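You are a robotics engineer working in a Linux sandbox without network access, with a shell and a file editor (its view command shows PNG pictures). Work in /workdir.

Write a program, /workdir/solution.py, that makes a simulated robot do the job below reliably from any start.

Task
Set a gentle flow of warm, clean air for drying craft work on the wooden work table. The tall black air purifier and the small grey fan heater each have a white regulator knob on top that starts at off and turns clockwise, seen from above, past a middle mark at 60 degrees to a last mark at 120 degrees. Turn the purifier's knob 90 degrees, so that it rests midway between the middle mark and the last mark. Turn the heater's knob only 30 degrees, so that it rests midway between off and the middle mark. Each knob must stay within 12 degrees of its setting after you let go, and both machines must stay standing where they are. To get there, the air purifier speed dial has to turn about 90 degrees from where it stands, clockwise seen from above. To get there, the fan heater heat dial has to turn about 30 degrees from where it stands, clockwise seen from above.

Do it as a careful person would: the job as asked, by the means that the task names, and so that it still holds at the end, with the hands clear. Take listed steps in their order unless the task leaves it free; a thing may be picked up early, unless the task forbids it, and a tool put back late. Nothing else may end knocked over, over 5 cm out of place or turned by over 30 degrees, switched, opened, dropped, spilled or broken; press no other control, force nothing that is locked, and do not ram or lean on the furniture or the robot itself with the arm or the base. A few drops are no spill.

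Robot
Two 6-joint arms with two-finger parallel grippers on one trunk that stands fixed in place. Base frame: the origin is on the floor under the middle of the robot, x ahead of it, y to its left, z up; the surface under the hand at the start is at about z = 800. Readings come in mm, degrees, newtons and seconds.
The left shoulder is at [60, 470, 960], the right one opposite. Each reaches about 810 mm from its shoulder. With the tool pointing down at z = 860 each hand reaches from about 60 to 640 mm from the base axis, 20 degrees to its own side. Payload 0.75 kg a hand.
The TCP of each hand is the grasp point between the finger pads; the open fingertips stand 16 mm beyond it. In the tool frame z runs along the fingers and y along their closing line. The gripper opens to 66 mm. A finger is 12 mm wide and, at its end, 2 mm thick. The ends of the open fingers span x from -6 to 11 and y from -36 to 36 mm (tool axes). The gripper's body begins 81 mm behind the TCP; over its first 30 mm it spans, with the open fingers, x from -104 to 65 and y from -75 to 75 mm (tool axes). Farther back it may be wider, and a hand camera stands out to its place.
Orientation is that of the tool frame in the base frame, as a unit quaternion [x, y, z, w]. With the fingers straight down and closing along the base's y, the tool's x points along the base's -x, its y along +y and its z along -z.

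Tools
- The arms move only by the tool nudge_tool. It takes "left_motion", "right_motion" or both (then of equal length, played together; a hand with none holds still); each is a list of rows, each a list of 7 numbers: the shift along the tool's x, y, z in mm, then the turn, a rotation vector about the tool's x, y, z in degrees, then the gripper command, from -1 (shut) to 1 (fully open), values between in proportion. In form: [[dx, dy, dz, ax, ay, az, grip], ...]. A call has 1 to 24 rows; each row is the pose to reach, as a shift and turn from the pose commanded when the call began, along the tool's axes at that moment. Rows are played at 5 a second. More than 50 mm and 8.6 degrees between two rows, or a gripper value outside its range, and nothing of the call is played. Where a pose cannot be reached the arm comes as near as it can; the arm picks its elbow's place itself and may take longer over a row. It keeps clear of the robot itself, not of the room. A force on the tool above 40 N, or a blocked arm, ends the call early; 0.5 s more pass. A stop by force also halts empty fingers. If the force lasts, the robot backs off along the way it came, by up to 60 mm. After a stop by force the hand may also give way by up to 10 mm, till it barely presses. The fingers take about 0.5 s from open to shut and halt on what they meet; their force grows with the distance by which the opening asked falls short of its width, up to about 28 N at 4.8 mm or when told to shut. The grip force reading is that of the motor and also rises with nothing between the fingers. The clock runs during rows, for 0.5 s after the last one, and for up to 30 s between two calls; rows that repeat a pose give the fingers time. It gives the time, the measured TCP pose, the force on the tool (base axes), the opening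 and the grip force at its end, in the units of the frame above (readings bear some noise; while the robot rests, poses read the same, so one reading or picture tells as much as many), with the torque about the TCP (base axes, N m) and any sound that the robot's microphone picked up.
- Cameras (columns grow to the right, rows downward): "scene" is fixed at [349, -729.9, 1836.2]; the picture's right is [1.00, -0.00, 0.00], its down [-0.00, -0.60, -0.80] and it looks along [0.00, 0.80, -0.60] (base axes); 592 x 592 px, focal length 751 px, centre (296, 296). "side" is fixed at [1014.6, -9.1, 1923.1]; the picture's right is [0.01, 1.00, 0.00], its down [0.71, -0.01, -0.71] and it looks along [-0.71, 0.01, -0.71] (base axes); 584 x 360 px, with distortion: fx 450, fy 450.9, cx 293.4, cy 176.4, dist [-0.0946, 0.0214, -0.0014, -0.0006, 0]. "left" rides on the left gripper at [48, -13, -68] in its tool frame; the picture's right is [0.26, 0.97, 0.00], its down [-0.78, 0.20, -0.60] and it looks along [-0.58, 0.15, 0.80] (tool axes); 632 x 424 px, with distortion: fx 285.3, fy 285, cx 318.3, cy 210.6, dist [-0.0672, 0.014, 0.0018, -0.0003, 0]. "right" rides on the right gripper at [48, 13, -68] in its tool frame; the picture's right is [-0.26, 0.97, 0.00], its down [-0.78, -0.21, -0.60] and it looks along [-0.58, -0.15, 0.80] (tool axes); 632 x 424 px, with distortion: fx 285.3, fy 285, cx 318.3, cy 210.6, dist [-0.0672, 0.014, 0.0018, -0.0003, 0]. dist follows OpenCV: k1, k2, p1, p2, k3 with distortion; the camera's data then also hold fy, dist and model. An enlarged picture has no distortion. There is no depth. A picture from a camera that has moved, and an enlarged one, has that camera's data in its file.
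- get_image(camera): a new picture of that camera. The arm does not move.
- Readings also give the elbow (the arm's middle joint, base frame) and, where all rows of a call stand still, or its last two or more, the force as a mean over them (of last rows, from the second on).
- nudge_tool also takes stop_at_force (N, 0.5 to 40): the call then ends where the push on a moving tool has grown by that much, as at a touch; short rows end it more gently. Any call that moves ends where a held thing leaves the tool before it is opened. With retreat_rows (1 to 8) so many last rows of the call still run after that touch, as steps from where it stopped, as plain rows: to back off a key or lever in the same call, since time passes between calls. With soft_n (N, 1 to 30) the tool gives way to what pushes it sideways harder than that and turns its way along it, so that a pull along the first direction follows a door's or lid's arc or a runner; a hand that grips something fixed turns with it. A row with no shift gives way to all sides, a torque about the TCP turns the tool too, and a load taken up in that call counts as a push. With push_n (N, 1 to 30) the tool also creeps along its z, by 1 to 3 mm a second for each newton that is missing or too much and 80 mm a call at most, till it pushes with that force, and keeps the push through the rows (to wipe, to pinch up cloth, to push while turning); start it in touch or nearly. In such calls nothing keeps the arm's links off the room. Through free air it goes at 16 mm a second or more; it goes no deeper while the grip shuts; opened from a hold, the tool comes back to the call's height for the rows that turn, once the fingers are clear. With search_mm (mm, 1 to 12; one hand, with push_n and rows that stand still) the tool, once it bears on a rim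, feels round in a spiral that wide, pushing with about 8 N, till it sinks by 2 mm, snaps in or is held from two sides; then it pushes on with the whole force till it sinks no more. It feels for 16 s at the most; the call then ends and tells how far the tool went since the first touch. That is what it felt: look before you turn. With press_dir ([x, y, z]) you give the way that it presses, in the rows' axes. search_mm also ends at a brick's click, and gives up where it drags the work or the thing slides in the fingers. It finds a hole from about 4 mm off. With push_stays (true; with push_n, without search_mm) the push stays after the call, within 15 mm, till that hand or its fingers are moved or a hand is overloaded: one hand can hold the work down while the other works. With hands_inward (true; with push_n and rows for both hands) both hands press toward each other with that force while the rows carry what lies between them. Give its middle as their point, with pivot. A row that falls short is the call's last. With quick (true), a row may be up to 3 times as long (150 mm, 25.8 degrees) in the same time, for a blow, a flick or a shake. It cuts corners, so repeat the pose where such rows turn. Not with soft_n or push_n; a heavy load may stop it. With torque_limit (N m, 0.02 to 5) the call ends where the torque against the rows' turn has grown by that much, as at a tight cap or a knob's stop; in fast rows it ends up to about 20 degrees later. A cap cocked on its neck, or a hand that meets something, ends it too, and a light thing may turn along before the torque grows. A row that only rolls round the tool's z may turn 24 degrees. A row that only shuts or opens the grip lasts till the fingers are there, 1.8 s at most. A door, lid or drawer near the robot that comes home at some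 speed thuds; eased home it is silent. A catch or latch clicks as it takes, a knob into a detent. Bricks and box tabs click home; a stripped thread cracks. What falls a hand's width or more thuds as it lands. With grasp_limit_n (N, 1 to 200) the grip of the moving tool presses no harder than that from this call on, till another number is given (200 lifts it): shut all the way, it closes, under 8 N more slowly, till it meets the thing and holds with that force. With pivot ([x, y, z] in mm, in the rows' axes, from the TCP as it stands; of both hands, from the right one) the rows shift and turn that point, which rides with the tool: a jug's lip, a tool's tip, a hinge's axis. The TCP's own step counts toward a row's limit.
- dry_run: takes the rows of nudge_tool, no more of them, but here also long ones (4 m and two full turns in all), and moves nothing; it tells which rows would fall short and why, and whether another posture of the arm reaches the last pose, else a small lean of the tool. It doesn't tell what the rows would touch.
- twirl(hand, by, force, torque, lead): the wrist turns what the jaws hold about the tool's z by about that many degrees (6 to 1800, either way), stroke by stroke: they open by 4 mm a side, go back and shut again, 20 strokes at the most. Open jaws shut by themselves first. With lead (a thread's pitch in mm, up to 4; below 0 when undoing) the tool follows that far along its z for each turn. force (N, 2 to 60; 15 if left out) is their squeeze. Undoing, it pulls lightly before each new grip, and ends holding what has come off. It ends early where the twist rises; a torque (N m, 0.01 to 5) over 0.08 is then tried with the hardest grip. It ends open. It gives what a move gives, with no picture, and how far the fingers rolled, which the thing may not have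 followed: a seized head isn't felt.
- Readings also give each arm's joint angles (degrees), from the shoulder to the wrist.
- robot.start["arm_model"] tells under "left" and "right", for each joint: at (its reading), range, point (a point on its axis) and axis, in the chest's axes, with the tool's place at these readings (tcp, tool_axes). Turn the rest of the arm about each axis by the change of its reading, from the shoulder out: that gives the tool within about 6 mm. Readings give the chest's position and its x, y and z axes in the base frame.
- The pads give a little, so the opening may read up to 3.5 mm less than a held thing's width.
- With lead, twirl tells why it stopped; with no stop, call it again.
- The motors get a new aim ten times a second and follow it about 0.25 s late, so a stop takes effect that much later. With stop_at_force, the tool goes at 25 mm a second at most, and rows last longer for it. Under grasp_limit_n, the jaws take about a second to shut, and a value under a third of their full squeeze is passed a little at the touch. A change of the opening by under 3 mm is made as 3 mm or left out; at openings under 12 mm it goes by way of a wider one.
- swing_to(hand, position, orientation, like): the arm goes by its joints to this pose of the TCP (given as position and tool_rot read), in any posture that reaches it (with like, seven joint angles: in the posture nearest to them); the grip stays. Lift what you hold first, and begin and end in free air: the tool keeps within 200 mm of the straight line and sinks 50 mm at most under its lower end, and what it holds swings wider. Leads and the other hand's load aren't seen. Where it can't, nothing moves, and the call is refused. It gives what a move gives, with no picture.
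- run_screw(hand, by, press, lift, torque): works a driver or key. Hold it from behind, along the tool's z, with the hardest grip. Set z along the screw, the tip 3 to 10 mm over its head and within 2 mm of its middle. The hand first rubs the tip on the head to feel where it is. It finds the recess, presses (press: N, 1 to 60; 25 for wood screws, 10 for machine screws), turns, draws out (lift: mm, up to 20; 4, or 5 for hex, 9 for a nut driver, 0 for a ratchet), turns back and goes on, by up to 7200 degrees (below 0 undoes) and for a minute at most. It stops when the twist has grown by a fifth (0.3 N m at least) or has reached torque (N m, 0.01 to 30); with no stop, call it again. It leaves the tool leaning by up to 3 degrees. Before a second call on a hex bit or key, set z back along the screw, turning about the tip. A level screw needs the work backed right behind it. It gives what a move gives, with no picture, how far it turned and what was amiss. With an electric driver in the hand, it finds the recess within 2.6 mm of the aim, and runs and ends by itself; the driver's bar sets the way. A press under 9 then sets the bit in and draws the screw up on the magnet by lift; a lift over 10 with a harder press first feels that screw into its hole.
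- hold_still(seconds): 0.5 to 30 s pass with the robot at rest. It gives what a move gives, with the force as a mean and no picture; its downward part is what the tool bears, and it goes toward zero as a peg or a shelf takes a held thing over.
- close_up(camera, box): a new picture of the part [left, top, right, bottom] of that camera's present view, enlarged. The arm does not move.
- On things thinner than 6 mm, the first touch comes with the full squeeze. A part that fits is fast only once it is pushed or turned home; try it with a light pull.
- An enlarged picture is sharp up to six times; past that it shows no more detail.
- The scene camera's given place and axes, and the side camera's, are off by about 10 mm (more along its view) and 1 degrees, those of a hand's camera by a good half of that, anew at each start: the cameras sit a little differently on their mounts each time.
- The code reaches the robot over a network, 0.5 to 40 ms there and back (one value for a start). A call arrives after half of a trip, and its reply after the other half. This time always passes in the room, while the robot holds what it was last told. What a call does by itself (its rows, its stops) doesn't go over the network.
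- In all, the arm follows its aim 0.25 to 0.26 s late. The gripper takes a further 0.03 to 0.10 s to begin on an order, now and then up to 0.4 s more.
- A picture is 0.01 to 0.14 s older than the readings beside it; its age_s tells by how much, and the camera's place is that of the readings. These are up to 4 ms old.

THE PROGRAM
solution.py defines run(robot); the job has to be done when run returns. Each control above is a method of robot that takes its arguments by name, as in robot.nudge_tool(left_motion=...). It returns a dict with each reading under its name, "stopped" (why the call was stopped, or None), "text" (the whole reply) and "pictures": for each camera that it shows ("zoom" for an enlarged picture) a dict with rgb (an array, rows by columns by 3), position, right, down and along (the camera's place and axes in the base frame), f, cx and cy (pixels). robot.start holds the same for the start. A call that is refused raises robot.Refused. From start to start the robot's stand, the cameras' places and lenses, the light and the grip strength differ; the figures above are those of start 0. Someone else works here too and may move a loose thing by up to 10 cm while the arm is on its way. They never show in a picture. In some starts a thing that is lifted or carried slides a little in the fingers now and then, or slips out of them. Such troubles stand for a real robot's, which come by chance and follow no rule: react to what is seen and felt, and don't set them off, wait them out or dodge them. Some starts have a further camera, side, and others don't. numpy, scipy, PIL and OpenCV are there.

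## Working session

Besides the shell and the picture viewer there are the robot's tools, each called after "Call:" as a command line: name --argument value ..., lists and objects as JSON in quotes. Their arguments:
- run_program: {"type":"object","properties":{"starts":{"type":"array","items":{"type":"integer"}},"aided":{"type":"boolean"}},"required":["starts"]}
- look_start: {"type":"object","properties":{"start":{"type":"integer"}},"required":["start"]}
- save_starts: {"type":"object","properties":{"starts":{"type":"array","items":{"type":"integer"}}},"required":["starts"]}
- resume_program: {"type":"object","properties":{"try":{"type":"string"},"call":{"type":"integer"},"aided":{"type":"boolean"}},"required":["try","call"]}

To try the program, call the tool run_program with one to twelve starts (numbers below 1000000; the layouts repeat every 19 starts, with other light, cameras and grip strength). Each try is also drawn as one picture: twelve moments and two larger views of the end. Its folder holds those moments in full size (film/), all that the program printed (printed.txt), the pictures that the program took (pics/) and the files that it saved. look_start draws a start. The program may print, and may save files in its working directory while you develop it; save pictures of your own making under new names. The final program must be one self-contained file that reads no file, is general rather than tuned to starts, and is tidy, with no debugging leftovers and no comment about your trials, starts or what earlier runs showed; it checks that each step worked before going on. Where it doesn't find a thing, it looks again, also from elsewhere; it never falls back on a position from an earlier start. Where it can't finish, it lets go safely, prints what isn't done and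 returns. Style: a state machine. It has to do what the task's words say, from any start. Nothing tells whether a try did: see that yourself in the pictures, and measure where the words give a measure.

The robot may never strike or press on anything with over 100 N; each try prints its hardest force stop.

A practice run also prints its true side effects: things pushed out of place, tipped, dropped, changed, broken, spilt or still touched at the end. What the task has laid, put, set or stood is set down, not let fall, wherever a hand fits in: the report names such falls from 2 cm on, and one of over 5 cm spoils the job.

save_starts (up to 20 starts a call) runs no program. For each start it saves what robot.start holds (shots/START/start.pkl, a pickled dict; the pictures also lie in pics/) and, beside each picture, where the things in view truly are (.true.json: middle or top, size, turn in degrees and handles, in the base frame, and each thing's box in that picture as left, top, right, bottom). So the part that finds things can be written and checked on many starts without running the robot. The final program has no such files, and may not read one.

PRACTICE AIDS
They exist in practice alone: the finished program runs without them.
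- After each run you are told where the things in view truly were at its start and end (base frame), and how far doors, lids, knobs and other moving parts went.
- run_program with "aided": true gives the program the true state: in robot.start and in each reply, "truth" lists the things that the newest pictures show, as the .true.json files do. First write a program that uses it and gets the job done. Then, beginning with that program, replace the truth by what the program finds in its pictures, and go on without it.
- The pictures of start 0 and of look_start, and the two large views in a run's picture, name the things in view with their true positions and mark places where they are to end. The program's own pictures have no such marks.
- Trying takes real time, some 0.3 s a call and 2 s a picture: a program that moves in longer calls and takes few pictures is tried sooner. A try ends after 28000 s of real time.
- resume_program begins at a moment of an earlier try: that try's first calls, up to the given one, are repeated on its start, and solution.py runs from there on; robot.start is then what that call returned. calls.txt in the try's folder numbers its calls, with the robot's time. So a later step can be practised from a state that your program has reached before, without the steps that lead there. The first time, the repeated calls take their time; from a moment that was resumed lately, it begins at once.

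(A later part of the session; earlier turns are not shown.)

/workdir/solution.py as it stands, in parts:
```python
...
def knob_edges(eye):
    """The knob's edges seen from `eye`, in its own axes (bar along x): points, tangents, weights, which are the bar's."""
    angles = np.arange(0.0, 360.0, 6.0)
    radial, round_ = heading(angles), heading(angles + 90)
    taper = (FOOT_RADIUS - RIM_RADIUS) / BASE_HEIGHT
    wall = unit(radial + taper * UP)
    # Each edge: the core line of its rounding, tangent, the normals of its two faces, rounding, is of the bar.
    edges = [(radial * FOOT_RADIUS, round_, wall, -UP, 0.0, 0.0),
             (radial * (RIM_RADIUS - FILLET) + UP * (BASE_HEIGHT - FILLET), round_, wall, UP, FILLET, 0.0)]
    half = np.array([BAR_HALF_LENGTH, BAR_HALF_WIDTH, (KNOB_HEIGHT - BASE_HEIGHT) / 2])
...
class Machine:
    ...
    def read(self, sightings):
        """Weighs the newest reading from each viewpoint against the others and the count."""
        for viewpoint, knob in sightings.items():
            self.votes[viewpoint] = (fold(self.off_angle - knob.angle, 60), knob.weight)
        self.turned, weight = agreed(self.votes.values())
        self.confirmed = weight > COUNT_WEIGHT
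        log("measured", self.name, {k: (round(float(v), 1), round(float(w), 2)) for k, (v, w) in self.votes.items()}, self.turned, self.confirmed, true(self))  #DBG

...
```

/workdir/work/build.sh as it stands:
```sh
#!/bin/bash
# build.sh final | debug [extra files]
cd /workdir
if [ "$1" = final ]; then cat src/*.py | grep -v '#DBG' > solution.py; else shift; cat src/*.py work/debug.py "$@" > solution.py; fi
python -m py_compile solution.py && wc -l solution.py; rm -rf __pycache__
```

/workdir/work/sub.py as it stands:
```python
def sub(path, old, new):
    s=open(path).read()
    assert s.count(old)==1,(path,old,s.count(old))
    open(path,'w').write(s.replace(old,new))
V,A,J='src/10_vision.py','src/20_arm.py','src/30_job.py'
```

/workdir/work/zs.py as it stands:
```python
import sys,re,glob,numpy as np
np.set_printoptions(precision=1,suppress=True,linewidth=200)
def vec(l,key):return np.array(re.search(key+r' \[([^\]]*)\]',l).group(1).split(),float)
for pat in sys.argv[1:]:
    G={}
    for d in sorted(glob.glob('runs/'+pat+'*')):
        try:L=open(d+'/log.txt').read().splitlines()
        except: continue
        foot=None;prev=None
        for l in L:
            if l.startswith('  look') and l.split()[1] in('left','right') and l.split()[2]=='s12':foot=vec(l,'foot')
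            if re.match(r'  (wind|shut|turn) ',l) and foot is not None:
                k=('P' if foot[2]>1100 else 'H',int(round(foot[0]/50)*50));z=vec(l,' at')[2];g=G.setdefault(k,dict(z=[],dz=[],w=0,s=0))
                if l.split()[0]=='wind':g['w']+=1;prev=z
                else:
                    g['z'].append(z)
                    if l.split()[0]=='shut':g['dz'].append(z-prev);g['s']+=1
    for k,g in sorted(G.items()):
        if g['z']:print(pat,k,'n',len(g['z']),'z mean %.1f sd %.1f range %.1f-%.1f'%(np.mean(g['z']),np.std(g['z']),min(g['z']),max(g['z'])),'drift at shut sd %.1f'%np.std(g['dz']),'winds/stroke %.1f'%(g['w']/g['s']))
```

```bash
cd /workdir && python work/clear.py runs/019_* && python work/zs.py 019 && python work/stats.py runs/019_* | grep -v '^   '; work/build.sh final; grep -n 'DBG\|log(\|status(\|record(\|truth\|open(' solution.py; awk 'length>120{print FILENAME": "FNR": "length}' solution.py; python -m pyflakes solution.py 2>&1 | head; python - <<'EOF'
import ast,re,collections
s=open('/workdir/solution.py').read();t=ast.parse(s)
words=collections.Counter(re.findall(r'[A-Za-z_]\w*',s))
names=set()
for n in ast.walk(t):
    if isinstance(n,(ast.FunctionDef,ast.ClassDef)):names.add(n.name)
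    if isinstance(n,ast.Name) and isinstance(n.ctx,ast.Store):names.add(n.id)
    if isinstance(n,ast.Attribute) and isinstance(n.ctx,ast.Store):names.add(n.attr)
    if isinstance(n,ast.arg):names.add(n.arg)
print('used once:',[n for n in names if words[n]<2])
print([i+1 for i,m in enumerate(s.split('\n')) if i>2 and not m and not s.split('\n')[i-1] and not s.split('\n')[i-2]])
EOF
sed -n 1,30p solution.py
```

```text
runs/019_start29 n 21 z 11.4-18.5 lean in 60.6  59.5-61.4 tilt 1.7 cam read min 9.1 med 12.2 | tilted min 6.4 aim-at first 7.6 min 5.3 el 37.2-39.3
runs/019_start32 n 25 z 10.0-22.9 lean in 60.5  60.0-61.6 tilt 1.5 cam read min 8.3 med 12.5 | tilted min 6.0 aim-at first 10.5 min 1.7 el 37.9-40.3
runs/019_start51 n 25 z 11.1-20.4 lean in 60.6  60.4-61.9 tilt 1.8 cam read min 8.3 med 12.1 | tilted min 5.6 aim-at first 9.6 min 3.3 el 38.9-40.4
runs/019_start58 n 26 z 9.3-22.5 lean in 61.0  59.2-61.7 tilt -0.1 cam read min 7.1 med 12.2 | tilted min 7.3 aim-at first 4.0 min 4.0 el 35.5-38.8
runs/019_start61 n 21 z 11.1-19.5 lean in 60.6  60.6-62.1 tilt 1.6 cam read min 8.9 med 12.0 | tilted min 6.4 aim-at first 7.5 min 0.0 el 38.4-40.7
runs/019_start64 n 23 z 12.3-19.5 lean in 60.4  59.8-61.3 tilt 2.6 cam read min 9.4 med 13.5 | tilted min 5.2 aim-at first 9.2 min 4.7 el 37.7-39.8
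runs/019_start67 n 19 z 11.8-17.0 lean in 60.6  59.6-61.1 tilt 1.8 cam read min 9.8 med 12.8 | tilted min 7.0 aim-at first 9.9 min 6.3 el 37.4-39.6
019 ('H', 400) n 12 z mean 14.7 sd 1.7 range 11.4-18.3 drift at shut sd 1.1 winds/stroke 1.8
019 ('H', 450) n 8 z mean 13.6 sd 0.5 range 13.1-14.7 drift at shut sd 0.4 winds/stroke 1.8
019 ('H', 600) n 28 z mean 14.5 sd 1.4 range 12.4-18.1 drift at shut sd 1.1 winds/stroke 2.3
019 ('P', 450) n 30 z mean 13.9 sd 1.4 range 11.0-16.4 drift at shut sd 0.9 winds/stroke 1.5
019 ('P', 500) n 20 z mean 14.5 sd 1.9 range 11.6-19.9 drift at shut sd 1.1 winds/stroke 2.1
019 ('P', 650) n 70 z mean 14.9 sd 2.1 range 10.9-20.5 drift at shut sd 1.8 winds/stroke 2.4
runs/019_start29 z grip 12.7-17.1 all 11.4-18.5 w 35.6-36.4 Fmax 24 winds 14 strokes 7 lean [60.6, 43.6] hand q min 0.46 0.37 setbacks 0
runs/019_start32 z grip 10.9-17.9 all 10.0-22.9 w 35.4-36.7 Fmax 27 winds 18 strokes 7 lean [60.5, 44.5] hand q min 0.47 0.38 setbacks 0
runs/019_start40 z grip 12.9-15.9 all 12.3-17.2 w 36.2-36.7 Fmax 19 winds 14 strokes 7 lean [37.5, 29.4] hand q min 0.50 0.37 setbacks 0
runs/019_start41 z grip 11.6-19.9 all 11.6-19.9 w 35.6-36.7 Fmax 20 winds 17 strokes 7 lean [43.4, 29.3] hand q min 0.37 0.27 setbacks 0
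runs/019_start43 z grip 11.0-15.8 all 11.0-17.7 w 36.1-37.2 Fmax 19 winds 12 strokes 7 lean [38.7, 29.6] hand q min 0.34 0.40 setbacks 0
runs/019_start44 z grip 13.0-14.8 all 11.0-19.8 w 35.9-37.0 Fmax 23 winds 11 strokes 7 lean [45.7, 29.5] hand q min 0.47 0.38 setbacks 0
runs/019_start46 z grip 12.2-18.3 all 12.2-18.3 w 35.5-36.8 Fmax 17 winds 8 strokes 7 lean [38.5, 29.5] hand q min 0.46 0.39 setbacks 0
runs/019_start51 z grip 12.5-18.5 all 10.7-20.4 w 35.4-36.3 Fmax 27 winds 20 strokes 7 lean [60.6, 44.4] hand q min 0.38 0.23 setbacks 0
runs/019_start58 z grip 10.9-20.5 all 9.3-22.5 w 35.4-36.9 Fmax 29 winds 20 strokes 7 lean [61.0, 44.4] hand q min 0.44 0.37 setbacks 0
runs/019_start61 z grip 11.1-18.8 all 11.1-20.1 w 35.2-36.6 Fmax 31 winds 15 strokes 7 lean [60.6, 44.5] hand q min 0.48 0.40 setbacks 0
runs/019_start64 z grip 14.0-17.0 all 12.3-19.5 w 35.5-36.2 Fmax 22 winds 16 strokes 7 lean [60.4, 44.5] hand q min 0.46 0.35 setbacks 0
runs/019_start67 z grip 11.8-16.9 all 11.8-18.0 w 35.9-36.3 Fmax 27 winds 12 strokes 7 lean [60.6, 44.2] hand q min 0.47 0.38 setbacks 0
833 solution.py
83:        self.lightness = np.log(smooth.mean(2) + 30)
297:    light = np.log(cv2.GaussianBlur(view.rgb.max(2), (0, 0), gap / 3) + 10)
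solution.py: 169: 122
python3.13: No module named pyflakes
used once: []
[]
"""Turns the air purifier's knob by 90 degrees and the fan heater's by 30, both clockwise seen from above.

The knobs stand too high and far for an upright hand. So a leaning hand takes a knob by its round base and
swings about the knob's axis in short strokes. The bar on top of the knob shows the cameras how far it has come.
Lengths are in mm and angles in degrees, in the base frame unless said otherwise.
"""

import cv2
import numpy as np
from scipy.optimize import least_squares
from scipy.spatial.transform import Rotation

UP = np.array([0.0, 0.0, 1.0])

# The knob (mm): a slightly tapered round base that carries a straight bar.
FOOT_RADIUS, RIM_RADIUS, BASE_HEIGHT = 19.1, 17.8, 15.1
BAR_HALF_LENGTH, BAR_HALF_WIDTH, KNOB_HEIGHT = 18.2, 4.15, 25.9
FILLET = 1.5

# A finger's end (tool axes, mm): its middle, its half width, and the runs of its two outline edges.
TIP = np.array([2.5, 0.0, 16.0])
TIP_HALF_WIDTH = 5.15
OUTER_EDGE, INNER_EDGE = np.array([0.25, 0.36, -1.0]), np.array([-0.29, 0.07, -1.0])


def unit(v):
    return v / np.linalg.norm(v, axis=-1, keepdims=True)


def turn(rotvec):
```

```bash
cd /workdir && python - <<'EOF'
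import sys; sys.path.insert(0,'/workdir/work')
from sub import *
sub(V,'''"""The knob's edges seen from `eye`, in its own axes (bar along x): points, tangents, weights, which are the bar's."""''','''"""The knob's edges seen from `eye` in its own axes (bar along x): points, tangents, weights, the bar's mask."""''')
EOF
work/build.sh final; awk 'length>120{print FILENAME": "FNR": "length}' solution.py; cp solution.py work/final_v1.py; md5sum solution.py; python -c "print([(s,s%19) for s in range(7001,7013)])"
```

```text
833 solution.py
87f475b15728df02395257bd595f7fb4  solution.py
[(7001, 9), (7002, 10), (7003, 11), (7004, 12), (7005, 13), (7006, 14), (7007, 15), (7008, 16), (7009, 17), (7010, 18), (7011, 0), (7012, 1)]
```

Call:
run_program --starts '[7001,7002,7003,7004,7005,7006,7007,7008,7009,7010,7011,7012]'

```text
start 7001: the program ran to its end; ended at 121 s after 90 calls; force stops 0; side effects: none; picture: runs/020_start7001/film.png
truly, at the start (base frame, mm): air purifier speed dial middle [500.0, 200.0, 1204.0], turned to 0.0 degrees (shut 0.0, open 120.0); fan heater heat dial middle [470.0, -165.0, 1034.0], turned to 0.0 degrees (shut 0.0, open 120.0); air purifier middle [500.0, 200.0, 1011.0], turned -90.0 degrees; laminating pouch middle [456.0, 460.0, 800.0], turned -90.0 degrees; laminating pouch middle [456.0, 565.0, 800.0], turned -90.0 degrees; laminating pouch middle [456.0, 670.0, 800.0], turned -90.0 degrees
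truly, at the end (base frame, mm): air purifier speed dial middle [500.0, 200.0, 1204.0], turned to 90.8 degrees (shut 0.0, open 120.0); fan heater heat dial middle [470.0, -165.0, 1034.0], turned to 29.7 degrees (shut 0.0, open 120.0); air purifier middle [500.0, 200.0, 1011.0], turned -90.0 degrees; laminating pouch middle [456.0, 460.0, 800.0], turned -90.0 degrees; laminating pouch middle [456.0, 565.0, 800.0], turned -90.0 degrees; laminating pouch middle [456.0, 670.0, 800.0], turned -90.0 degrees
truly, parts that move: air purifier speed dial turns from 0 (shut) to 120 (open) degrees: 0 at the start, 0 to 90.8 on the way, 90.8 at the end; fan heater heat dial turns from 0 (shut) to 120 (open) degrees: 0 at the start, 0 to 29.7 on the way, 29.7 at the end
The air purifier's knob rests at 90 degrees.
The fan heater's knob rests at 29 degrees.

start 7002: the program ran to its end; ended at 132 s after 99 calls; force stops 0; side effects: none; picture: runs/020_start7002/film.png
truly, at the start (base frame, mm): air purifier speed dial middle [650.0, 200.0, 1204.0], turned to 0.0 degrees (shut 0.0, open 120.0); fan heater heat dial middle [620.0, -165.0, 1034.0], turned to 0.0 degrees (shut 0.0, open 120.0)
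truly, at the end (base frame, mm): air purifier speed dial middle [650.0, 200.0, 1204.0], turned to 87.8 degrees (shut 0.0, open 120.0); fan heater heat dial middle [620.0, -166.0, 1034.0], turned to 29.1 degrees (shut 0.0, open 120.0)
truly, parts that move: air purifier speed dial turns from 0 (shut) to 120 (open) degrees: 0 at the start, 0 to 87.8 on the way, 87.8 at the end; fan heater heat dial turns from 0 (shut) to 120 (open) degrees: 0 at the start, 0 to 29.1 on the way, 29.1 at the end
The air purifier's knob rests at 87 degrees.
The fan heater's knob rests at 28 degrees.

start 7003: the program ran to its end; ended at 122 s after 94 calls; force stops 0; side effects: none; picture: runs/020_start7003/film.png
truly, at the start (base frame, mm): air purifier speed dial middle [450.0, 200.0, 1204.0], turned to 0.0 degrees (shut 0.0, open 120.0); fan heater heat dial middle [420.0, -165.0, 1034.0], turned to 0.0 degrees (shut 0.0, open 120.0); air purifier middle [450.0, 200.0, 1011.0], turned -90.0 degrees; laminating pouch middle [406.0, 460.0, 800.0], turned -90.0 degrees; laminating pouch middle [406.0, 565.0, 800.0], turned -90.0 degrees; laminating pouch middle [406.0, 670.0, 800.0], turned -90.0 degrees
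truly, at the end (base frame, mm): air purifier speed dial middle [450.0, 200.0, 1204.0], turned to 88.8 degrees (shut 0.0, open 120.0); fan heater heat dial middle [417.0, -166.0, 1034.0], turned to 26.0 degrees (shut 0.0, open 120.0); air purifier middle [450.0, 200.0, 1011.0], turned -90.0 degrees; laminating pouch middle [406.0, 460.0, 800.0], turned -90.0 degrees; laminating pouch middle [406.0, 565.0, 800.0], turned -90.0 degrees; laminating pouch middle [406.0, 670.0, 800.0], turned -90.0 degrees
truly, parts that move: air purifier speed dial turns from 0 (shut) to 120 (open) degrees: 0 at the start, 0 to 88.8 on the way, 88.8 at the end; fan heater heat dial turns from 0 (shut) to 120 (open) degrees: 0 at the start, 0 to 26 on the way, 26 at the end
The air purifier's knob rests at 89 degrees.
The fan heater's knob rests at 27 degrees.

start 7004: the program ran to its end; ended at 120 s after 92 calls; force stops 0; side effects: none; picture: runs/020_start7004/film.png
truly, at the start (base frame, mm): air purifier speed dial middle [500.0, 200.0, 1204.0], turned to 0.0 degrees (shut 0.0, open 120.0); fan heater heat dial middle [470.0, -165.0, 1034.0], turned to 0.0 degrees (shut 0.0, open 120.0); air purifier middle [500.0, 200.0, 1011.0], turned -90.0 degrees; laminating pouch middle [456.0, 460.0, 800.0], turned -90.0 degrees; laminating pouch middle [456.0, 565.0, 800.0], turned -90.0 degrees; laminating pouch middle [456.0, 670.0, 800.0], turned -90.0 degrees
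truly, at the end (base frame, mm): air purifier speed dial middle [500.0, 200.0, 1204.0], turned to 88.4 degrees (shut 0.0, open 120.0); fan heater heat dial middle [471.0, -166.0, 1034.0], turned to 29.0 degrees (shut 0.0, open 120.0); air purifier middle [500.0, 200.0, 1011.0], turned -90.0 degrees; laminating pouch middle [456.0, 460.0, 800.0], turned -90.0 degrees; laminating pouch middle [456.0, 565.0, 800.0], turned -90.0 degrees; laminating pouch middle [456.0, 670.0, 800.0], turned -90.0 degrees
truly, parts that move: air purifier speed dial turns from 0 (shut) to 120 (open) degrees: 0 at the start, 0 to 88.4 on the way, 88.4 at the end; fan heater heat dial turns from 0 (shut) to 120 (open) degrees: 0 at the start, 0 to 29 on the way, 29 at the end
The air purifier's knob rests at 87 degrees.
The fan heater's knob rests at 28 degrees.

start 7005: the program ran to its end; ended at 127 s after 91 calls; force stops 0; side effects: none; picture: runs/020_start7005/film.png
truly, at the start (base frame, mm): air purifier speed dial middle [650.0, 200.0, 1204.0], turned to 0.0 degrees (shut 0.0, open 120.0); fan heater heat dial middle [620.0, -165.0, 1034.0], turned to 0.0 degrees (shut 0.0, open 120.0)
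truly, at the end (base frame, mm): air purifier speed dial middle [650.0, 200.0, 1204.0], turned to 88.4 degrees (shut 0.0, open 120.0); fan heater heat dial middle [620.0, -166.0, 1034.0], turned to 29.0 degrees (shut 0.0, open 120.0)
truly, parts that move: air purifier speed dial turns from 0 (shut) to 120 (open) degrees: 0 at the start, 0 to 88.4 on the way, 88.4 at the end; fan heater heat dial turns from 0 (shut) to 120 (open) degrees: 0 at the start, 0 to 29 on the way, 29 at the end
The air purifier's knob rests at 88 degrees.
The fan heater's knob rests at 28 degrees.

start 7006: the program ran to its end; ended at 117 s after 85 calls; force stops 0; side effects: none; picture: runs/020_start7006/film.png
truly, at the start (base frame, mm): air purifier speed dial middle [450.0, 200.0, 1204.0], turned to 0.0 degrees (shut 0.0, open 120.0); fan heater heat dial middle [420.0, -165.0, 1034.0], turned to 0.0 degrees (shut 0.0, open 120.0); air purifier middle [450.0, 200.0, 1011.0], turned -90.0 degrees; laminating pouch middle [406.0, 460.0, 800.0], turned -90.0 degrees; laminating pouch middle [406.0, 565.0, 800.0], turned -90.0 degrees; laminating pouch middle [406.0, 670.0, 800.0], turned -90.0 degrees
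truly, at the end (base frame, mm): air purifier speed dial middle [450.0, 200.0, 1204.0], turned to 88.3 degrees (shut 0.0, open 120.0); fan heater heat dial middle [420.0, -166.0, 1034.0], turned to 28.2 degrees (shut 0.0, open 120.0); air purifier middle [450.0, 200.0, 1011.0], turned -90.0 degrees; laminating pouch middle [406.0, 460.0, 800.0], turned -90.0 degrees; laminating pouch middle [406.0, 565.0, 800.0], turned -90.0 degrees; laminating pouch middle [406.0, 670.0, 800.0], turned -90.0 degrees
truly, parts that move: air purifier speed dial turns from 0 (shut) to 120 (open) degrees: 0 at the start, 0 to 88.3 on the way, 88.3 at the end; fan heater heat dial turns from 0 (shut) to 120 (open) degrees: 0 at the start, 0 to 28.2 on the way, 28.2 at the end
The air purifier's knob rests at 89 degrees.
The fan heater's knob rests at 28 degrees.

start 7007: the program ran to its end; ended at 127 s after 90 calls; force stops 0; side effects: none; picture: runs/020_start7007/film.png
truly, at the start (base frame, mm): air purifier speed dial middle [650.0, 200.0, 1204.0], turned to 0.0 degrees (shut 0.0, open 120.0); fan heater heat dial middle [620.0, -165.0, 1034.0], turned to 0.0 degrees (shut 0.0, open 120.0)
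truly, at the end (base frame, mm): air purifier speed dial middle [650.0, 200.0, 1204.0], turned to 89.1 degrees (shut 0.0, open 120.0); fan heater heat dial middle [620.0, -166.0, 1034.0], turned to 28.9 degrees (shut 0.0, open 120.0)
truly, parts that move: air purifier speed dial turns from 0 (shut) to 120 (open) degrees: 0 at the start, 0 to 89.1 on the way, 89.1 at the end; fan heater heat dial turns from 0 (shut) to 120 (open) degrees: 0 at the start, 0 to 28.9 on the way, 28.9 at the end
The air purifier's knob rests at 89 degrees.
The fan heater's knob rests at 28 degrees.

start 7008: the program ran to its end; ended at 114 s after 85 calls; force stops 0; side effects: none; picture: runs/020_start7008/film.png
truly, at the start (base frame, mm): air purifier speed dial middle [450.0, 200.0, 1204.0], turned to 0.0 degrees (shut 0.0, open 120.0); fan heater heat dial middle [420.0, -165.0, 1034.0], turned to 0.0 degrees (shut 0.0, open 120.0); air purifier middle [450.0, 200.0, 1011.0], turned -90.0 degrees; laminating pouch middle [406.0, 460.0, 800.0], turned -90.0 degrees; laminating pouch middle [406.0, 565.0, 800.0], turned -90.0 degrees; laminating pouch middle [406.0, 670.0, 800.0], turned -90.0 degrees
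truly, at the end (base frame, mm): air purifier speed dial middle [450.0, 200.0, 1204.0], turned to 88.8 degrees (shut 0.0, open 120.0); fan heater heat dial middle [421.0, -167.0, 1034.0], turned to 31.6 degrees (shut 0.0, open 120.0); air purifier middle [450.0, 200.0, 1011.0], turned -90.0 degrees; laminating pouch middle [406.0, 460.0, 800.0], turned -90.0 degrees; laminating pouch middle [406.0, 565.0, 800.0], turned -90.0 degrees; laminating pouch middle [406.0, 670.0, 800.0], turned -90.0 degrees
truly, parts that move: air purifier speed dial turns from 0 (shut) to 120 (open) degrees: 0 at the start, 0 to 88.8 on the way, 88.8 at the end; fan heater heat dial turns from 0 (shut) to 120 (open) degrees: 0 at the start, 0 to 31.6 on the way, 31.6 at the end
The air purifier's knob rests at 90 degrees.
The fan heater's knob rests at 30 degrees.

start 7009: the program ran to its end; ended at 115 s after 85 calls; force stops 0; side effects: none; picture: runs/020_start7009/film.png
truly, at the start (base frame, mm): air purifier speed dial middle [450.0, 200.0, 1204.0], turned to 0.0 degrees (shut 0.0, open 120.0); fan heater heat dial middle [420.0, -165.0, 1034.0], turned to 0.0 degrees (shut 0.0, open 120.0); air purifier middle [450.0, 200.0, 1011.0], turned -90.0 degrees; laminating pouch middle [406.0, 460.0, 800.0], turned -90.0 degrees; laminating pouch middle [406.0, 565.0, 800.0], turned -90.0 degrees; laminating pouch middle [406.0, 670.0, 800.0], turned -90.0 degrees
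truly, at the end (base frame, mm): air purifier speed dial middle [450.0, 200.0, 1204.0], turned to 90.1 degrees (shut 0.0, open 120.0); fan heater heat dial middle [423.0, -167.0, 1034.0], turned to 32.1 degrees (shut 0.0, open 120.0); air purifier middle [450.0, 200.0, 1011.0], turned -90.0 degrees; laminating pouch middle [406.0, 460.0, 800.0], turned -90.0 degrees; laminating pouch middle [406.0, 565.0, 800.0], turned -90.0 degrees; laminating pouch middle [406.0, 670.0, 800.0], turned -90.0 degrees
truly, parts that move: air purifier speed dial turns from 0 (shut) to 120 (open) degrees: 0 at the start, 0 to 90.1 on the way, 90.1 at the end; fan heater heat dial turns from 0 (shut) to 120 (open) degrees: 0 at the start, 0 to 32.1 on the way, 32.1 at the end
The air purifier's knob rests at 89 degrees.
The fan heater's knob rests at 31 degrees.

start 7010: the program ran to its end; ended at 116 s after 87 calls; force stops 0; side effects: none; picture: runs/020_start7010/film.png
truly, at the start (base frame, mm): air purifier speed dial middle [450.0, 200.0, 1204.0], turned to 0.0 degrees (shut 0.0, open 120.0); fan heater heat dial middle [420.0, -165.0, 1034.0], turned to 0.0 degrees (shut 0.0, open 120.0); air purifier middle [450.0, 200.0, 1011.0], turned -90.0 degrees; laminating pouch middle [406.0, 460.0, 800.0], turned -90.0 degrees; laminating pouch middle [406.0, 565.0, 800.0], turned -90.0 degrees; laminating pouch middle [406.0, 670.0, 800.0], turned -90.0 degrees
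truly, at the end (base frame, mm): air purifier speed dial middle [450.0, 200.0, 1204.0], turned to 89.2 degrees (shut 0.0, open 120.0); fan heater heat dial middle [421.0, -166.0, 1034.0], turned to 29.3 degrees (shut 0.0, open 120.0); air purifier middle [450.0, 200.0, 1011.0], turned -90.0 degrees; laminating pouch middle [406.0, 460.0, 800.0], turned -90.0 degrees; laminating pouch middle [406.0, 565.0, 800.0], turned -90.0 degrees; laminating pouch middle [406.0, 670.0, 800.0], turned -90.0 degrees
truly, parts that move: air purifier speed dial turns from 0 (shut) to 120 (open) degrees: 0 at the start, 0 to 89.2 on the way, 89.2 at the end; fan heater heat dial turns from 0 (shut) to 120 (open) degrees: 0 at the start, 0 to 29.3 on the way, 29.3 at the end
The air purifier's knob rests at 89 degrees.
The fan heater's knob rests at 28 degrees.

start 7011: the program ran to its end; ended at 128 s after 94 calls; force stops 0; side effects: none; picture: runs/020_start7011/film.png
truly, at the start (base frame, mm): air purifier speed dial middle [500.0, 200.0, 1204.0], turned to 0.0 degrees (shut 0.0, open 120.0); fan heater heat dial middle [470.0, -165.0, 1034.0], turned to 0.0 degrees (shut 0.0, open 120.0); air purifier middle [500.0, 200.0, 1011.0], turned -90.0 degrees; laminating pouch middle [456.0, 460.0, 800.0], turned -90.0 degrees; laminating pouch middle [456.0, 565.0, 800.0], turned -90.0 degrees; laminating pouch middle [456.0, 670.0, 800.0], turned -90.0 degrees
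truly, at the end (base frame, mm): air purifier speed dial middle [500.0, 200.0, 1204.0], turned to 89.0 degrees (shut 0.0, open 120.0); fan heater heat dial middle [470.0, -166.0, 1034.0], turned to 28.4 degrees (shut 0.0, open 120.0); air purifier middle [500.0, 200.0, 1011.0], turned -90.0 degrees; laminating pouch middle [456.0, 460.0, 800.0], turned -90.0 degrees; laminating pouch middle [456.0, 565.0, 800.0], turned -90.0 degrees; laminating pouch middle [456.0, 670.0, 800.0], turned -90.0 degrees
truly, parts that move: air purifier speed dial turns from 0 (shut) to 120 (open) degrees: 0 at the start, 0 to 89 on the way, 89 at the end; fan heater heat dial turns from 0 (shut) to 120 (open) degrees: 0 at the start, 0 to 28.4 on the way, 28.4 at the end
The air purifier's knob rests at 88 degrees.
The fan heater's knob rests at 28 degrees.

start 7012: the program ran to its end; ended at 132 s after 100 calls; force stops 0; side effects: none; picture: runs/020_start7012/film.png
truly, at the start (base frame, mm): air purifier speed dial middle [650.0, 200.0, 1204.0], turned to 0.0 degrees (shut 0.0, open 120.0); fan heater heat dial middle [620.0, -165.0, 1034.0], turned to 0.0 degrees (shut 0.0, open 120.0)
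truly, at the end (base frame, mm): air purifier speed dial middle [650.0, 200.0, 1204.0], turned to 91.0 degrees (shut 0.0, open 120.0); fan heater heat dial middle [622.0, -166.0, 1034.0], turned to 29.8 degrees (shut 0.0, open 120.0)
truly, parts that move: air purifier speed dial turns from 0 (shut) to 120 (open) degrees: 0 at the start, 0 to 91 on the way, 91 at the end; fan heater heat dial turns from 0 (shut) to 120 (open) degrees: 0 at the start, 0 to 29.8 on the way, 29.8 at the end
The air purifier's knob rests at 90 degrees.
The fan heater's knob rests at 29 degrees.
```

View /workdir/runs/020_start7003/film.png

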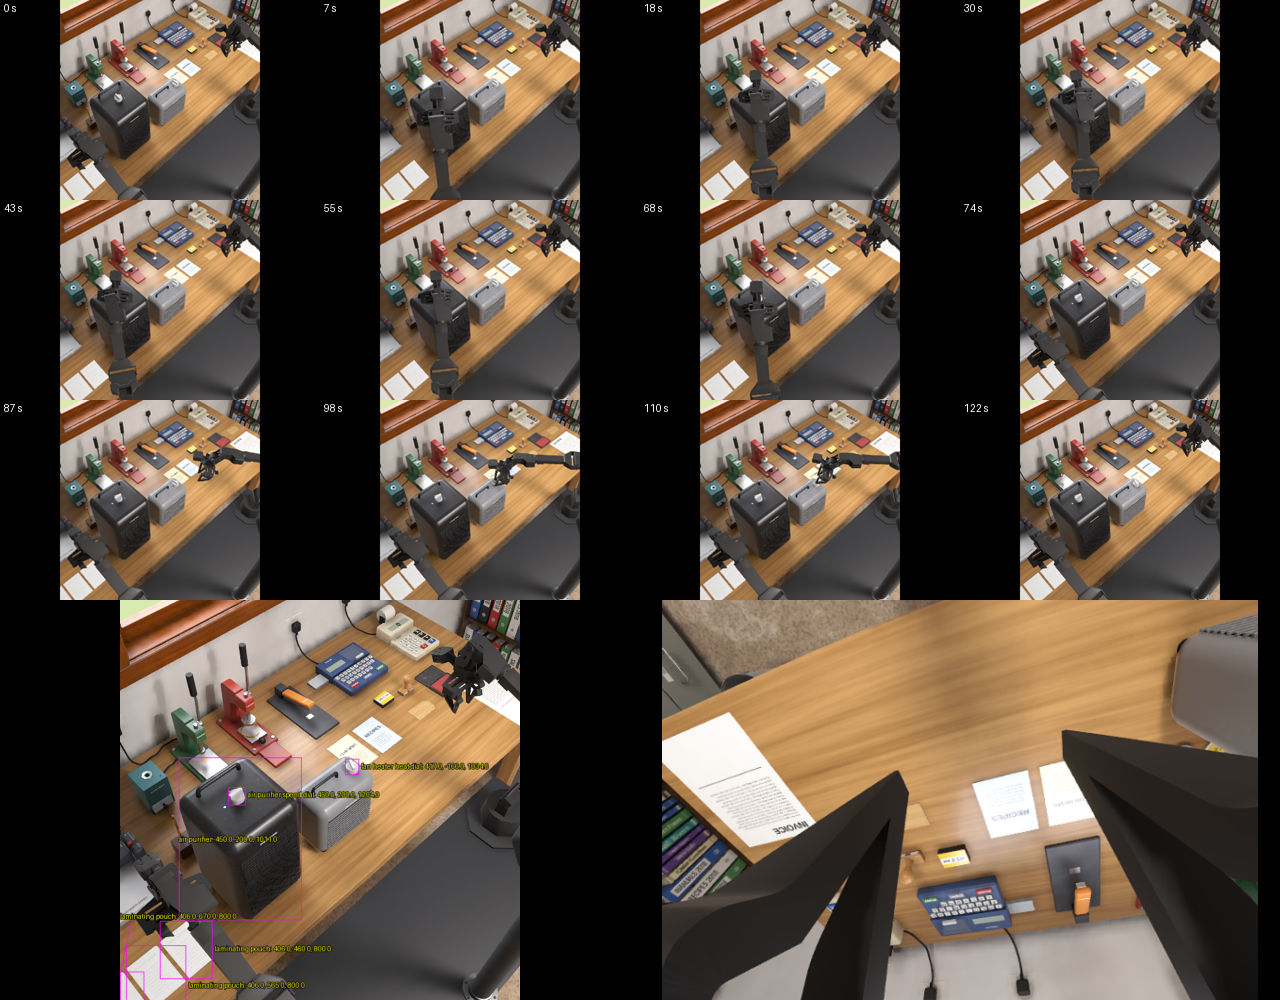

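Call:
run_program --starts '[83117,141593,271828,314159,404040,577215,618033,693147,707106,866025,912345,999331]'

```text
start 83117: the program ran to its end; ended at 116 s after 83 calls; force stops 0; side effects: none; picture: runs/021_start83117/film.png
truly, at the start (base frame, mm): air purifier speed dial middle [450.0, 200.0, 1204.0], turned to 0.0 degrees (shut 0.0, open 120.0); fan heater heat dial middle [420.0, -165.0, 1034.0], turned to 0.0 degrees (shut 0.0, open 120.0); air purifier middle [450.0, 200.0, 1011.0], turned -90.0 degrees; laminating pouch middle [406.0, 460.0, 800.0], turned -90.0 degrees; laminating pouch middle [406.0, 565.0, 800.0], turned -90.0 degrees; laminating pouch middle [406.0, 670.0, 800.0], turned -90.0 degrees
truly, at the end (base frame, mm): air purifier speed dial middle [450.0, 200.0, 1204.0], turned to 89.4 degrees (shut 0.0, open 120.0); fan heater heat dial middle [419.0, -166.0, 1034.0], turned to 30.4 degrees (shut 0.0, open 120.0); air purifier middle [450.0, 200.0, 1011.0], turned -90.0 degrees; laminating pouch middle [406.0, 460.0, 800.0], turned -90.0 degrees; laminating pouch middle [406.0, 565.0, 800.0], turned -90.0 degrees; laminating pouch middle [406.0, 670.0, 800.0], turned -90.0 degrees
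truly, parts that move: air purifier speed dial turns from 0 (shut) to 120 (open) degrees: 0 at the start, 0 to 89.4 on the way, 89.4 at the end; fan heater heat dial turns from 0 (shut) to 120 (open) degrees: 0 at the start, 0 to 30.4 on the way, 30.4 at the end
The air purifier's knob rests at 90 degrees.
The fan heater's knob rests at 30 degrees.

start 141593: the program ran to its end; ended at 118 s after 89 calls; force stops 0; side effects: none; picture: runs/021_start141593/film.png
truly, at the start (base frame, mm): air purifier speed dial middle [450.0, 200.0, 1204.0], turned to 0.0 degrees (shut 0.0, open 120.0); fan heater heat dial middle [420.0, -165.0, 1034.0], turned to 0.0 degrees (shut 0.0, open 120.0); air purifier middle [450.0, 200.0, 1011.0], turned -90.0 degrees; laminating pouch middle [406.0, 460.0, 800.0], turned -90.0 degrees; laminating pouch middle [406.0, 565.0, 800.0], turned -90.0 degrees; laminating pouch middle [406.0, 670.0, 800.0], turned -90.0 degrees
truly, at the end (base frame, mm): air purifier speed dial middle [450.0, 200.0, 1204.0], turned to 91.3 degrees (shut 0.0, open 120.0); fan heater heat dial middle [420.0, -167.0, 1034.0], turned to 29.9 degrees (shut 0.0, open 120.0); air purifier middle [450.0, 200.0, 1011.0], turned -90.0 degrees; laminating pouch middle [406.0, 460.0, 800.0], turned -90.0 degrees; laminating pouch middle [406.0, 565.0, 800.0], turned -90.0 degrees; laminating pouch middle [406.0, 670.0, 800.0], turned -90.0 degrees
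truly, parts that move: air purifier speed dial turns from 0 (shut) to 120 (open) degrees: 0 at the start, 0 to 91.3 on the way, 91.3 at the end; fan heater heat dial turns from 0 (shut) to 120 (open) degrees: 0 at the start, 0 to 29.9 on the way, 29.9 at the end
The air purifier's knob rests at 92 degrees.
The fan heater's knob rests at 29 degrees.

start 271828: the program ran to its end; ended at 118 s after 85 calls; force stops 0; side effects: none; picture: runs/021_start271828/film.png
truly, at the start (base frame, mm): air purifier speed dial middle [450.0, 200.0, 1204.0], turned to 0.0 degrees (shut 0.0, open 120.0); fan heater heat dial middle [420.0, -165.0, 1034.0], turned to 0.0 degrees (shut 0.0, open 120.0); air purifier middle [450.0, 200.0, 1011.0], turned -90.0 degrees; laminating pouch middle [406.0, 460.0, 800.0], turned -90.0 degrees; laminating pouch middle [406.0, 565.0, 800.0], turned -90.0 degrees; laminating pouch middle [406.0, 670.0, 800.0], turned -90.0 degrees
truly, at the end (base frame, mm): air purifier speed dial middle [450.0, 200.0, 1204.0], turned to 89.9 degrees (shut 0.0, open 120.0); fan heater heat dial middle [419.0, -166.0, 1034.0], turned to 28.3 degrees (shut 0.0, open 120.0); air purifier middle [450.0, 200.0, 1011.0], turned -90.0 degrees; laminating pouch middle [406.0, 460.0, 800.0], turned -90.0 degrees; laminating pouch middle [406.0, 565.0, 800.0], turned -90.0 degrees; laminating pouch middle [406.0, 670.0, 800.0], turned -90.0 degrees
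truly, parts that move: air purifier speed dial turns from 0 (shut) to 120 (open) degrees: 0 at the start, 0 to 89.9 on the way, 89.9 at the end; fan heater heat dial turns from 0 (shut) to 120 (open) degrees: 0 at the start, 0 to 28.3 on the way, 28.3 at the end
The air purifier's knob rests at 90 degrees.
The fan heater's knob rests at 28 degrees.

start 314159: the program ran to its end; ended at 123 s after 87 calls; force stops 0; side effects: none; picture: runs/021_start314159/film.png
truly, at the start (base frame, mm): air purifier speed dial middle [650.0, 200.0, 1204.0], turned to 0.0 degrees (shut 0.0, open 120.0); fan heater heat dial middle [620.0, -165.0, 1034.0], turned to 0.0 degrees (shut 0.0, open 120.0)
truly, at the end (base frame, mm): air purifier speed dial middle [650.0, 200.0, 1204.0], turned to 88.9 degrees (shut 0.0, open 120.0); fan heater heat dial middle [622.0, -166.0, 1034.0], turned to 29.8 degrees (shut 0.0, open 120.0)
truly, parts that move: air purifier speed dial turns from 0 (shut) to 120 (open) degrees: 0 at the start, 0 to 88.9 on the way, 88.9 at the end; fan heater heat dial turns from 0 (shut) to 120 (open) degrees: 0 at the start, 0 to 29.8 on the way, 29.8 at the end
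The air purifier's knob rests at 88 degrees.
The fan heater's knob rests at 28 degrees.

start 404040: the program ran to its end; ended at 117 s after 86 calls; force stops 0; side effects: none; picture: runs/021_start404040/film.png
truly, at the start (base frame, mm): air purifier speed dial middle [450.0, 200.0, 1204.0], turned to 0.0 degrees (shut 0.0, open 120.0); fan heater heat dial middle [420.0, -165.0, 1034.0], turned to 0.0 degrees (shut 0.0, open 120.0); air purifier middle [450.0, 200.0, 1011.0], turned -90.0 degrees; laminating pouch middle [406.0, 460.0, 800.0], turned -90.0 degrees; laminating pouch middle [406.0, 565.0, 800.0], turned -90.0 degrees; laminating pouch middle [406.0, 670.0, 800.0], turned -90.0 degrees
truly, at the end (base frame, mm): air purifier speed dial middle [450.0, 200.0, 1204.0], turned to 91.8 degrees (shut 0.0, open 120.0); fan heater heat dial middle [421.0, -166.0, 1034.0], turned to 30.1 degrees (shut 0.0, open 120.0); air purifier middle [450.0, 200.0, 1011.0], turned -90.0 degrees; laminating pouch middle [406.0, 460.0, 800.0], turned -90.0 degrees; laminating pouch middle [406.0, 565.0, 800.0], turned -90.0 degrees; laminating pouch middle [406.0, 670.0, 800.0], turned -90.0 degrees
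truly, parts that move: air purifier speed dial turns from 0 (shut) to 120 (open) degrees: 0 at the start, 0 to 91.8 on the way, 91.8 at the end; fan heater heat dial turns from 0 (shut) to 120 (open) degrees: 0 at the start, 0 to 30.1 on the way, 30.1 at the end
The air purifier's knob rests at 92 degrees.
The fan heater's knob rests at 29 degrees.

start 577215: the program ran to its end; ended at 115 s after 82 calls; force stops 0; side effects: none; picture: runs/021_start577215/film.png
truly, at the start (base frame, mm): air purifier speed dial middle [450.0, 200.0, 1204.0], turned to 0.0 degrees (shut 0.0, open 120.0); fan heater heat dial middle [420.0, -165.0, 1034.0], turned to 0.0 degrees (shut 0.0, open 120.0); air purifier middle [450.0, 200.0, 1011.0], turned -90.0 degrees; laminating pouch middle [406.0, 460.0, 800.0], turned -90.0 degrees; laminating pouch middle [406.0, 565.0, 800.0], turned -90.0 degrees; laminating pouch middle [406.0, 670.0, 800.0], turned -90.0 degrees
truly, at the end (base frame, mm): air purifier speed dial middle [450.0, 200.0, 1204.0], turned to 87.2 degrees (shut 0.0, open 120.0); fan heater heat dial middle [417.0, -167.0, 1034.0], turned to 27.2 degrees (shut 0.0, open 120.0); air purifier middle [450.0, 200.0, 1011.0], turned -90.0 degrees; laminating pouch middle [406.0, 460.0, 800.0], turned -90.0 degrees; laminating pouch middle [406.0, 565.0, 800.0], turned -90.0 degrees; laminating pouch middle [406.0, 670.0, 800.0], turned -90.0 degrees
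truly, parts that move: air purifier speed dial turns from 0 (shut) to 120 (open) degrees: 0 at the start, 0 to 87.2 on the way, 87.2 at the end; fan heater heat dial turns from 0 (shut) to 120 (open) degrees: 0 at the start, 0 to 27.2 on the way, 27.2 at the end
The air purifier's knob rests at 86 degrees.
The fan heater's knob rests at 27 degrees.

start 618033: the program ran to its end; ended at 134 s after 99 calls; force stops 0; side effects: none; picture: runs/021_start618033/film.png
truly, at the start (base frame, mm): air purifier speed dial middle [650.0, 200.0, 1204.0], turned to 0.0 degrees (shut 0.0, open 120.0); fan heater heat dial middle [620.0, -165.0, 1034.0], turned to 0.0 degrees (shut 0.0, open 120.0)
truly, at the end (base frame, mm): air purifier speed dial middle [650.0, 200.0, 1204.0], turned to 91.2 degrees (shut 0.0, open 120.0); fan heater heat dial middle [621.0, -167.0, 1034.0], turned to 29.3 degrees (shut 0.0, open 120.0)
truly, parts that move: air purifier speed dial turns from 0 (shut) to 120 (open) degrees: 0 at the start, 0 to 91.2 on the way, 91.2 at the end; fan heater heat dial turns from 0 (shut) to 120 (open) degrees: 0 at the start, 0 to 29.3 on the way, 29.3 at the end
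The air purifier's knob rests at 89 degrees.
The fan heater's knob rests at 27 degrees.

start 693147: the program ran to its end; ended at 119 s after 89 calls; force stops 0; side effects: none; picture: runs/021_start693147/film.png
truly, at the start (base frame, mm): air purifier speed dial middle [450.0, 200.0, 1204.0], turned to 0.0 degrees (shut 0.0, open 120.0); fan heater heat dial middle [420.0, -165.0, 1034.0], turned to 0.0 degrees (shut 0.0, open 120.0); air purifier middle [450.0, 200.0, 1011.0], turned -90.0 degrees; laminating pouch middle [406.0, 460.0, 800.0], turned -90.0 degrees; laminating pouch middle [406.0, 565.0, 800.0], turned -90.0 degrees; laminating pouch middle [406.0, 670.0, 800.0], turned -90.0 degrees
truly, at the end (base frame, mm): air purifier speed dial middle [450.0, 200.0, 1204.0], turned to 91.5 degrees (shut 0.0, open 120.0); fan heater heat dial middle [420.0, -165.0, 1034.0], turned to 30.3 degrees (shut 0.0, open 120.0); air purifier middle [450.0, 200.0, 1011.0], turned -90.0 degrees; laminating pouch middle [406.0, 460.0, 800.0], turned -90.0 degrees; laminating pouch middle [406.0, 565.0, 800.0], turned -90.0 degrees; laminating pouch middle [406.0, 670.0, 800.0], turned -90.0 degrees
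truly, parts that move: air purifier speed dial turns from 0 (shut) to 120 (open) degrees: 0 at the start, 0 to 91.5 on the way, 91.5 at the end; fan heater heat dial turns from 0 (shut) to 120 (open) degrees: 0 at the start, 0 to 30.3 on the way, 30.3 at the end
The air purifier's knob rests at 90 degrees.
The fan heater's knob rests at 29 degrees.

start 707106: the program ran to its end; ended at 115 s after 83 calls; force stops 0; side effects: none; picture: runs/021_start707106/film.png
truly, at the start (base frame, mm): air purifier speed dial middle [450.0, 200.0, 1204.0], turned to 0.0 degrees (shut 0.0, open 120.0); fan heater heat dial middle [420.0, -165.0, 1034.0], turned to 0.0 degrees (shut 0.0, open 120.0); air purifier middle [450.0, 200.0, 1011.0], turned -90.0 degrees; laminating pouch middle [406.0, 460.0, 800.0], turned -90.0 degrees; laminating pouch middle [406.0, 565.0, 800.0], turned -90.0 degrees; laminating pouch middle [406.0, 670.0, 800.0], turned -90.0 degrees
truly, at the end (base frame, mm): air purifier speed dial middle [450.0, 200.0, 1204.0], turned to 89.4 degrees (shut 0.0, open 120.0); fan heater heat dial middle [420.0, -165.0, 1034.0], turned to 30.0 degrees (shut 0.0, open 120.0); air purifier middle [450.0, 200.0, 1011.0], turned -90.0 degrees; laminating pouch middle [406.0, 460.0, 800.0], turned -90.0 degrees; laminating pouch middle [406.0, 565.0, 800.0], turned -90.0 degrees; laminating pouch middle [406.0, 670.0, 800.0], turned -90.0 degrees
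truly, parts that move: air purifier speed dial turns from 0 (shut) to 120 (open) degrees: 0 at the start, 0 to 89.4 on the way, 89.4 at the end; fan heater heat dial turns from 0 (shut) to 120 (open) degrees: 0 at the start, 0 to 30 on the way, 30 at the end
The air purifier's knob rests at 89 degrees.
The fan heater's knob rests at 29 degrees.

start 866025: the program ran to its end; ended at 120 s after 87 calls; force stops 0; side effects: none; picture: runs/021_start866025/film.png
truly, at the start (base frame, mm): air purifier speed dial middle [450.0, 200.0, 1204.0], turned to 0.0 degrees (shut 0.0, open 120.0); fan heater heat dial middle [420.0, -165.0, 1034.0], turned to 0.0 degrees (shut 0.0, open 120.0); air purifier middle [450.0, 200.0, 1011.0], turned -90.0 degrees; laminating pouch middle [406.0, 460.0, 800.0], turned -90.0 degrees; laminating pouch middle [406.0, 565.0, 800.0], turned -90.0 degrees; laminating pouch middle [406.0, 670.0, 800.0], turned -90.0 degrees
truly, at the end (base frame, mm): air purifier speed dial middle [450.0, 200.0, 1204.0], turned to 90.9 degrees (shut 0.0, open 120.0); fan heater heat dial middle [420.0, -166.0, 1034.0], turned to 30.0 degrees (shut 0.0, open 120.0); air purifier middle [450.0, 200.0, 1011.0], turned -90.0 degrees; laminating pouch middle [406.0, 460.0, 800.0], turned -90.0 degrees; laminating pouch middle [406.0, 565.0, 800.0], turned -90.0 degrees; laminating pouch middle [406.0, 670.0, 800.0], turned -90.0 degrees
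truly, parts that move: air purifier speed dial turns from 0 (shut) to 120 (open) degrees: 0 at the start, 0 to 90.9 on the way, 90.9 at the end; fan heater heat dial turns from 0 (shut) to 120 (open) degrees: 0 at the start, 0 to 30 on the way, 30 at the end
The air purifier's knob rests at 91 degrees.
The fan heater's knob rests at 29 degrees.

start 912345: the program ran to its end; ended at 118 s after 89 calls; force stops 0; side effects: none; picture: runs/021_start912345/film.png
truly, at the start (base frame, mm): air purifier speed dial middle [500.0, 200.0, 1204.0], turned to 0.0 degrees (shut 0.0, open 120.0); fan heater heat dial middle [470.0, -165.0, 1034.0], turned to 0.0 degrees (shut 0.0, open 120.0); air purifier middle [500.0, 200.0, 1011.0], turned -90.0 degrees; laminating pouch middle [456.0, 460.0, 800.0], turned -90.0 degrees; laminating pouch middle [456.0, 565.0, 800.0], turned -90.0 degrees; laminating pouch middle [456.0, 670.0, 800.0], turned -90.0 degrees
truly, at the end (base frame, mm): air purifier speed dial middle [500.0, 200.0, 1204.0], turned to 88.9 degrees (shut 0.0, open 120.0); fan heater heat dial middle [470.0, -165.0, 1034.0], turned to 28.6 degrees (shut 0.0, open 120.0); air purifier middle [500.0, 200.0, 1011.0], turned -90.0 degrees; laminating pouch middle [456.0, 460.0, 800.0], turned -90.0 degrees; laminating pouch middle [456.0, 565.0, 800.0], turned -90.0 degrees; laminating pouch middle [456.0, 670.0, 800.0], turned -90.0 degrees
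truly, parts that move: air purifier speed dial turns from 0 (shut) to 120 (open) degrees: 0 at the start, 0 to 88.9 on the way, 88.9 at the end; fan heater heat dial turns from 0 (shut) to 120 (open) degrees: 0 at the start, 0 to 28.6 on the way, 28.6 at the end
The air purifier's knob rests at 89 degrees.
The fan heater's knob rests at 28 degrees.

start 999331: the program ran to its end; ended at 127 s after 87 calls; force stops 0; side effects: none; picture: runs/021_start999331/film.png
truly, at the start (base frame, mm): air purifier speed dial middle [650.0, 200.0, 1204.0], turned to 0.0 degrees (shut 0.0, open 120.0); fan heater heat dial middle [620.0, -165.0, 1034.0], turned to 0.0 degrees (shut 0.0, open 120.0)
truly, at the end (base frame, mm): air purifier speed dial middle [650.0, 200.0, 1204.0], turned to 88.0 degrees (shut 0.0, open 120.0); fan heater heat dial middle [620.0, -165.0, 1034.0], turned to 28.3 degrees (shut 0.0, open 120.0)
truly, parts that move: air purifier speed dial turns from 0 (shut) to 120 (open) degrees: 0 at the start, 0 to 88 on the way, 88 at the end; fan heater heat dial turns from 0 (shut) to 120 (open) degrees: 0 at the start, 0 to 28.3 on the way, 28.3 at the end
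The air purifier's knob rests at 88 degrees.
The fan heater's knob rests at 28 degrees.
```

```bash
cd /workdir && md5sum solution.py work/final_v1.py runs/020_start7001/solution.py runs/021_start999331/solution.py && grep -c 'DBG\|truth\|pickle\|open(' solution.py; grep -l 'Not done' runs/02[01]_*/printed.txt | wc -l; grep -n '#' solution.py | cut -c1-150; tail -5 solution.py
```

```text
87f475b15728df02395257bd595f7fb4  solution.py
87f475b15728df02395257bd595f7fb4  work/final_v1.py
87f475b15728df02395257bd595f7fb4  runs/020_start7001/solution.py
87f475b15728df02395257bd595f7fb4  runs/021_start999331/solution.py
0
0
15:# The knob (mm): a slightly tapered round base that carries a straight bar.
20:# A finger's end (tool axes, mm): its middle, its half width, and the runs of its two outline edges.
174:    # Each edge: the core line of its rounding, tangent, the normals of its two faces, rounding, is of the bar.
228:        match = match * (to_eye[2] > 0.1)  # seen edge-on, the model would fit any straight lines
233:        # How far the angle may be trusted: least for a bar that is seen broadside from low down.
358:PADS = np.array([2.5, 0.0, 9.0])  # the point between the pads that is set on a knob's axis (tool axes)
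359:CAMERA = np.array([48.0, 0.0, -68.0])  # the hand's camera, which hangs under a leaning hand (tool axes)
361:SHOULDER, ELBOW, WRIST = 1, 2, 4  # their places among the six joints
515:GRIP_HEIGHT = 14.5  # of the pads' middle over the housing: their lower half holds the knob's base
516:CAMERA_HEIGHT = 9.0  # the least that keeps the hand's camera off the housing
518:LEANS, STRETCHES = (50, 58, 63, 68), (545, 588, 588, 597)  # how far the arm may stretch at each lean of the hand
519:PAUSES = np.arange(0.0, 121.0, 20.0)  # where to regrip: on a mark, or well beyond the pull of its detent
521:COUNT_WEIGHT = 0.6  # of the count of the hand's strokes, against a camera's reading
522:ROUNDS = 6  # times that the hand may set to work on one knob
523:SETBACKS = 7  # times that the work on one knob may be broken off and begun again
539:        self.foot = None  # where the knob's axis meets the housing
540:        self.off_angle = None  # the bar's angle at off
541:        self.off_foot = None  # where the knob stood when that angle was taken
634:        self.tilt = np.zeros(3)  # of the knob as the hand's camera sees it, and so the error in the hand's reading
635:        self.swing = 0.0  # how far to the side the hand stands to look at the knob
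647:    # The states
715:        arm.tip_back(0.7)  # leaves the shoulder at rest in the middle of its friction
789:    # Steps that several states share
            raise Setback("the fingers did not hold the knob's base")


def run(robot):
    Job(robot).run()
```

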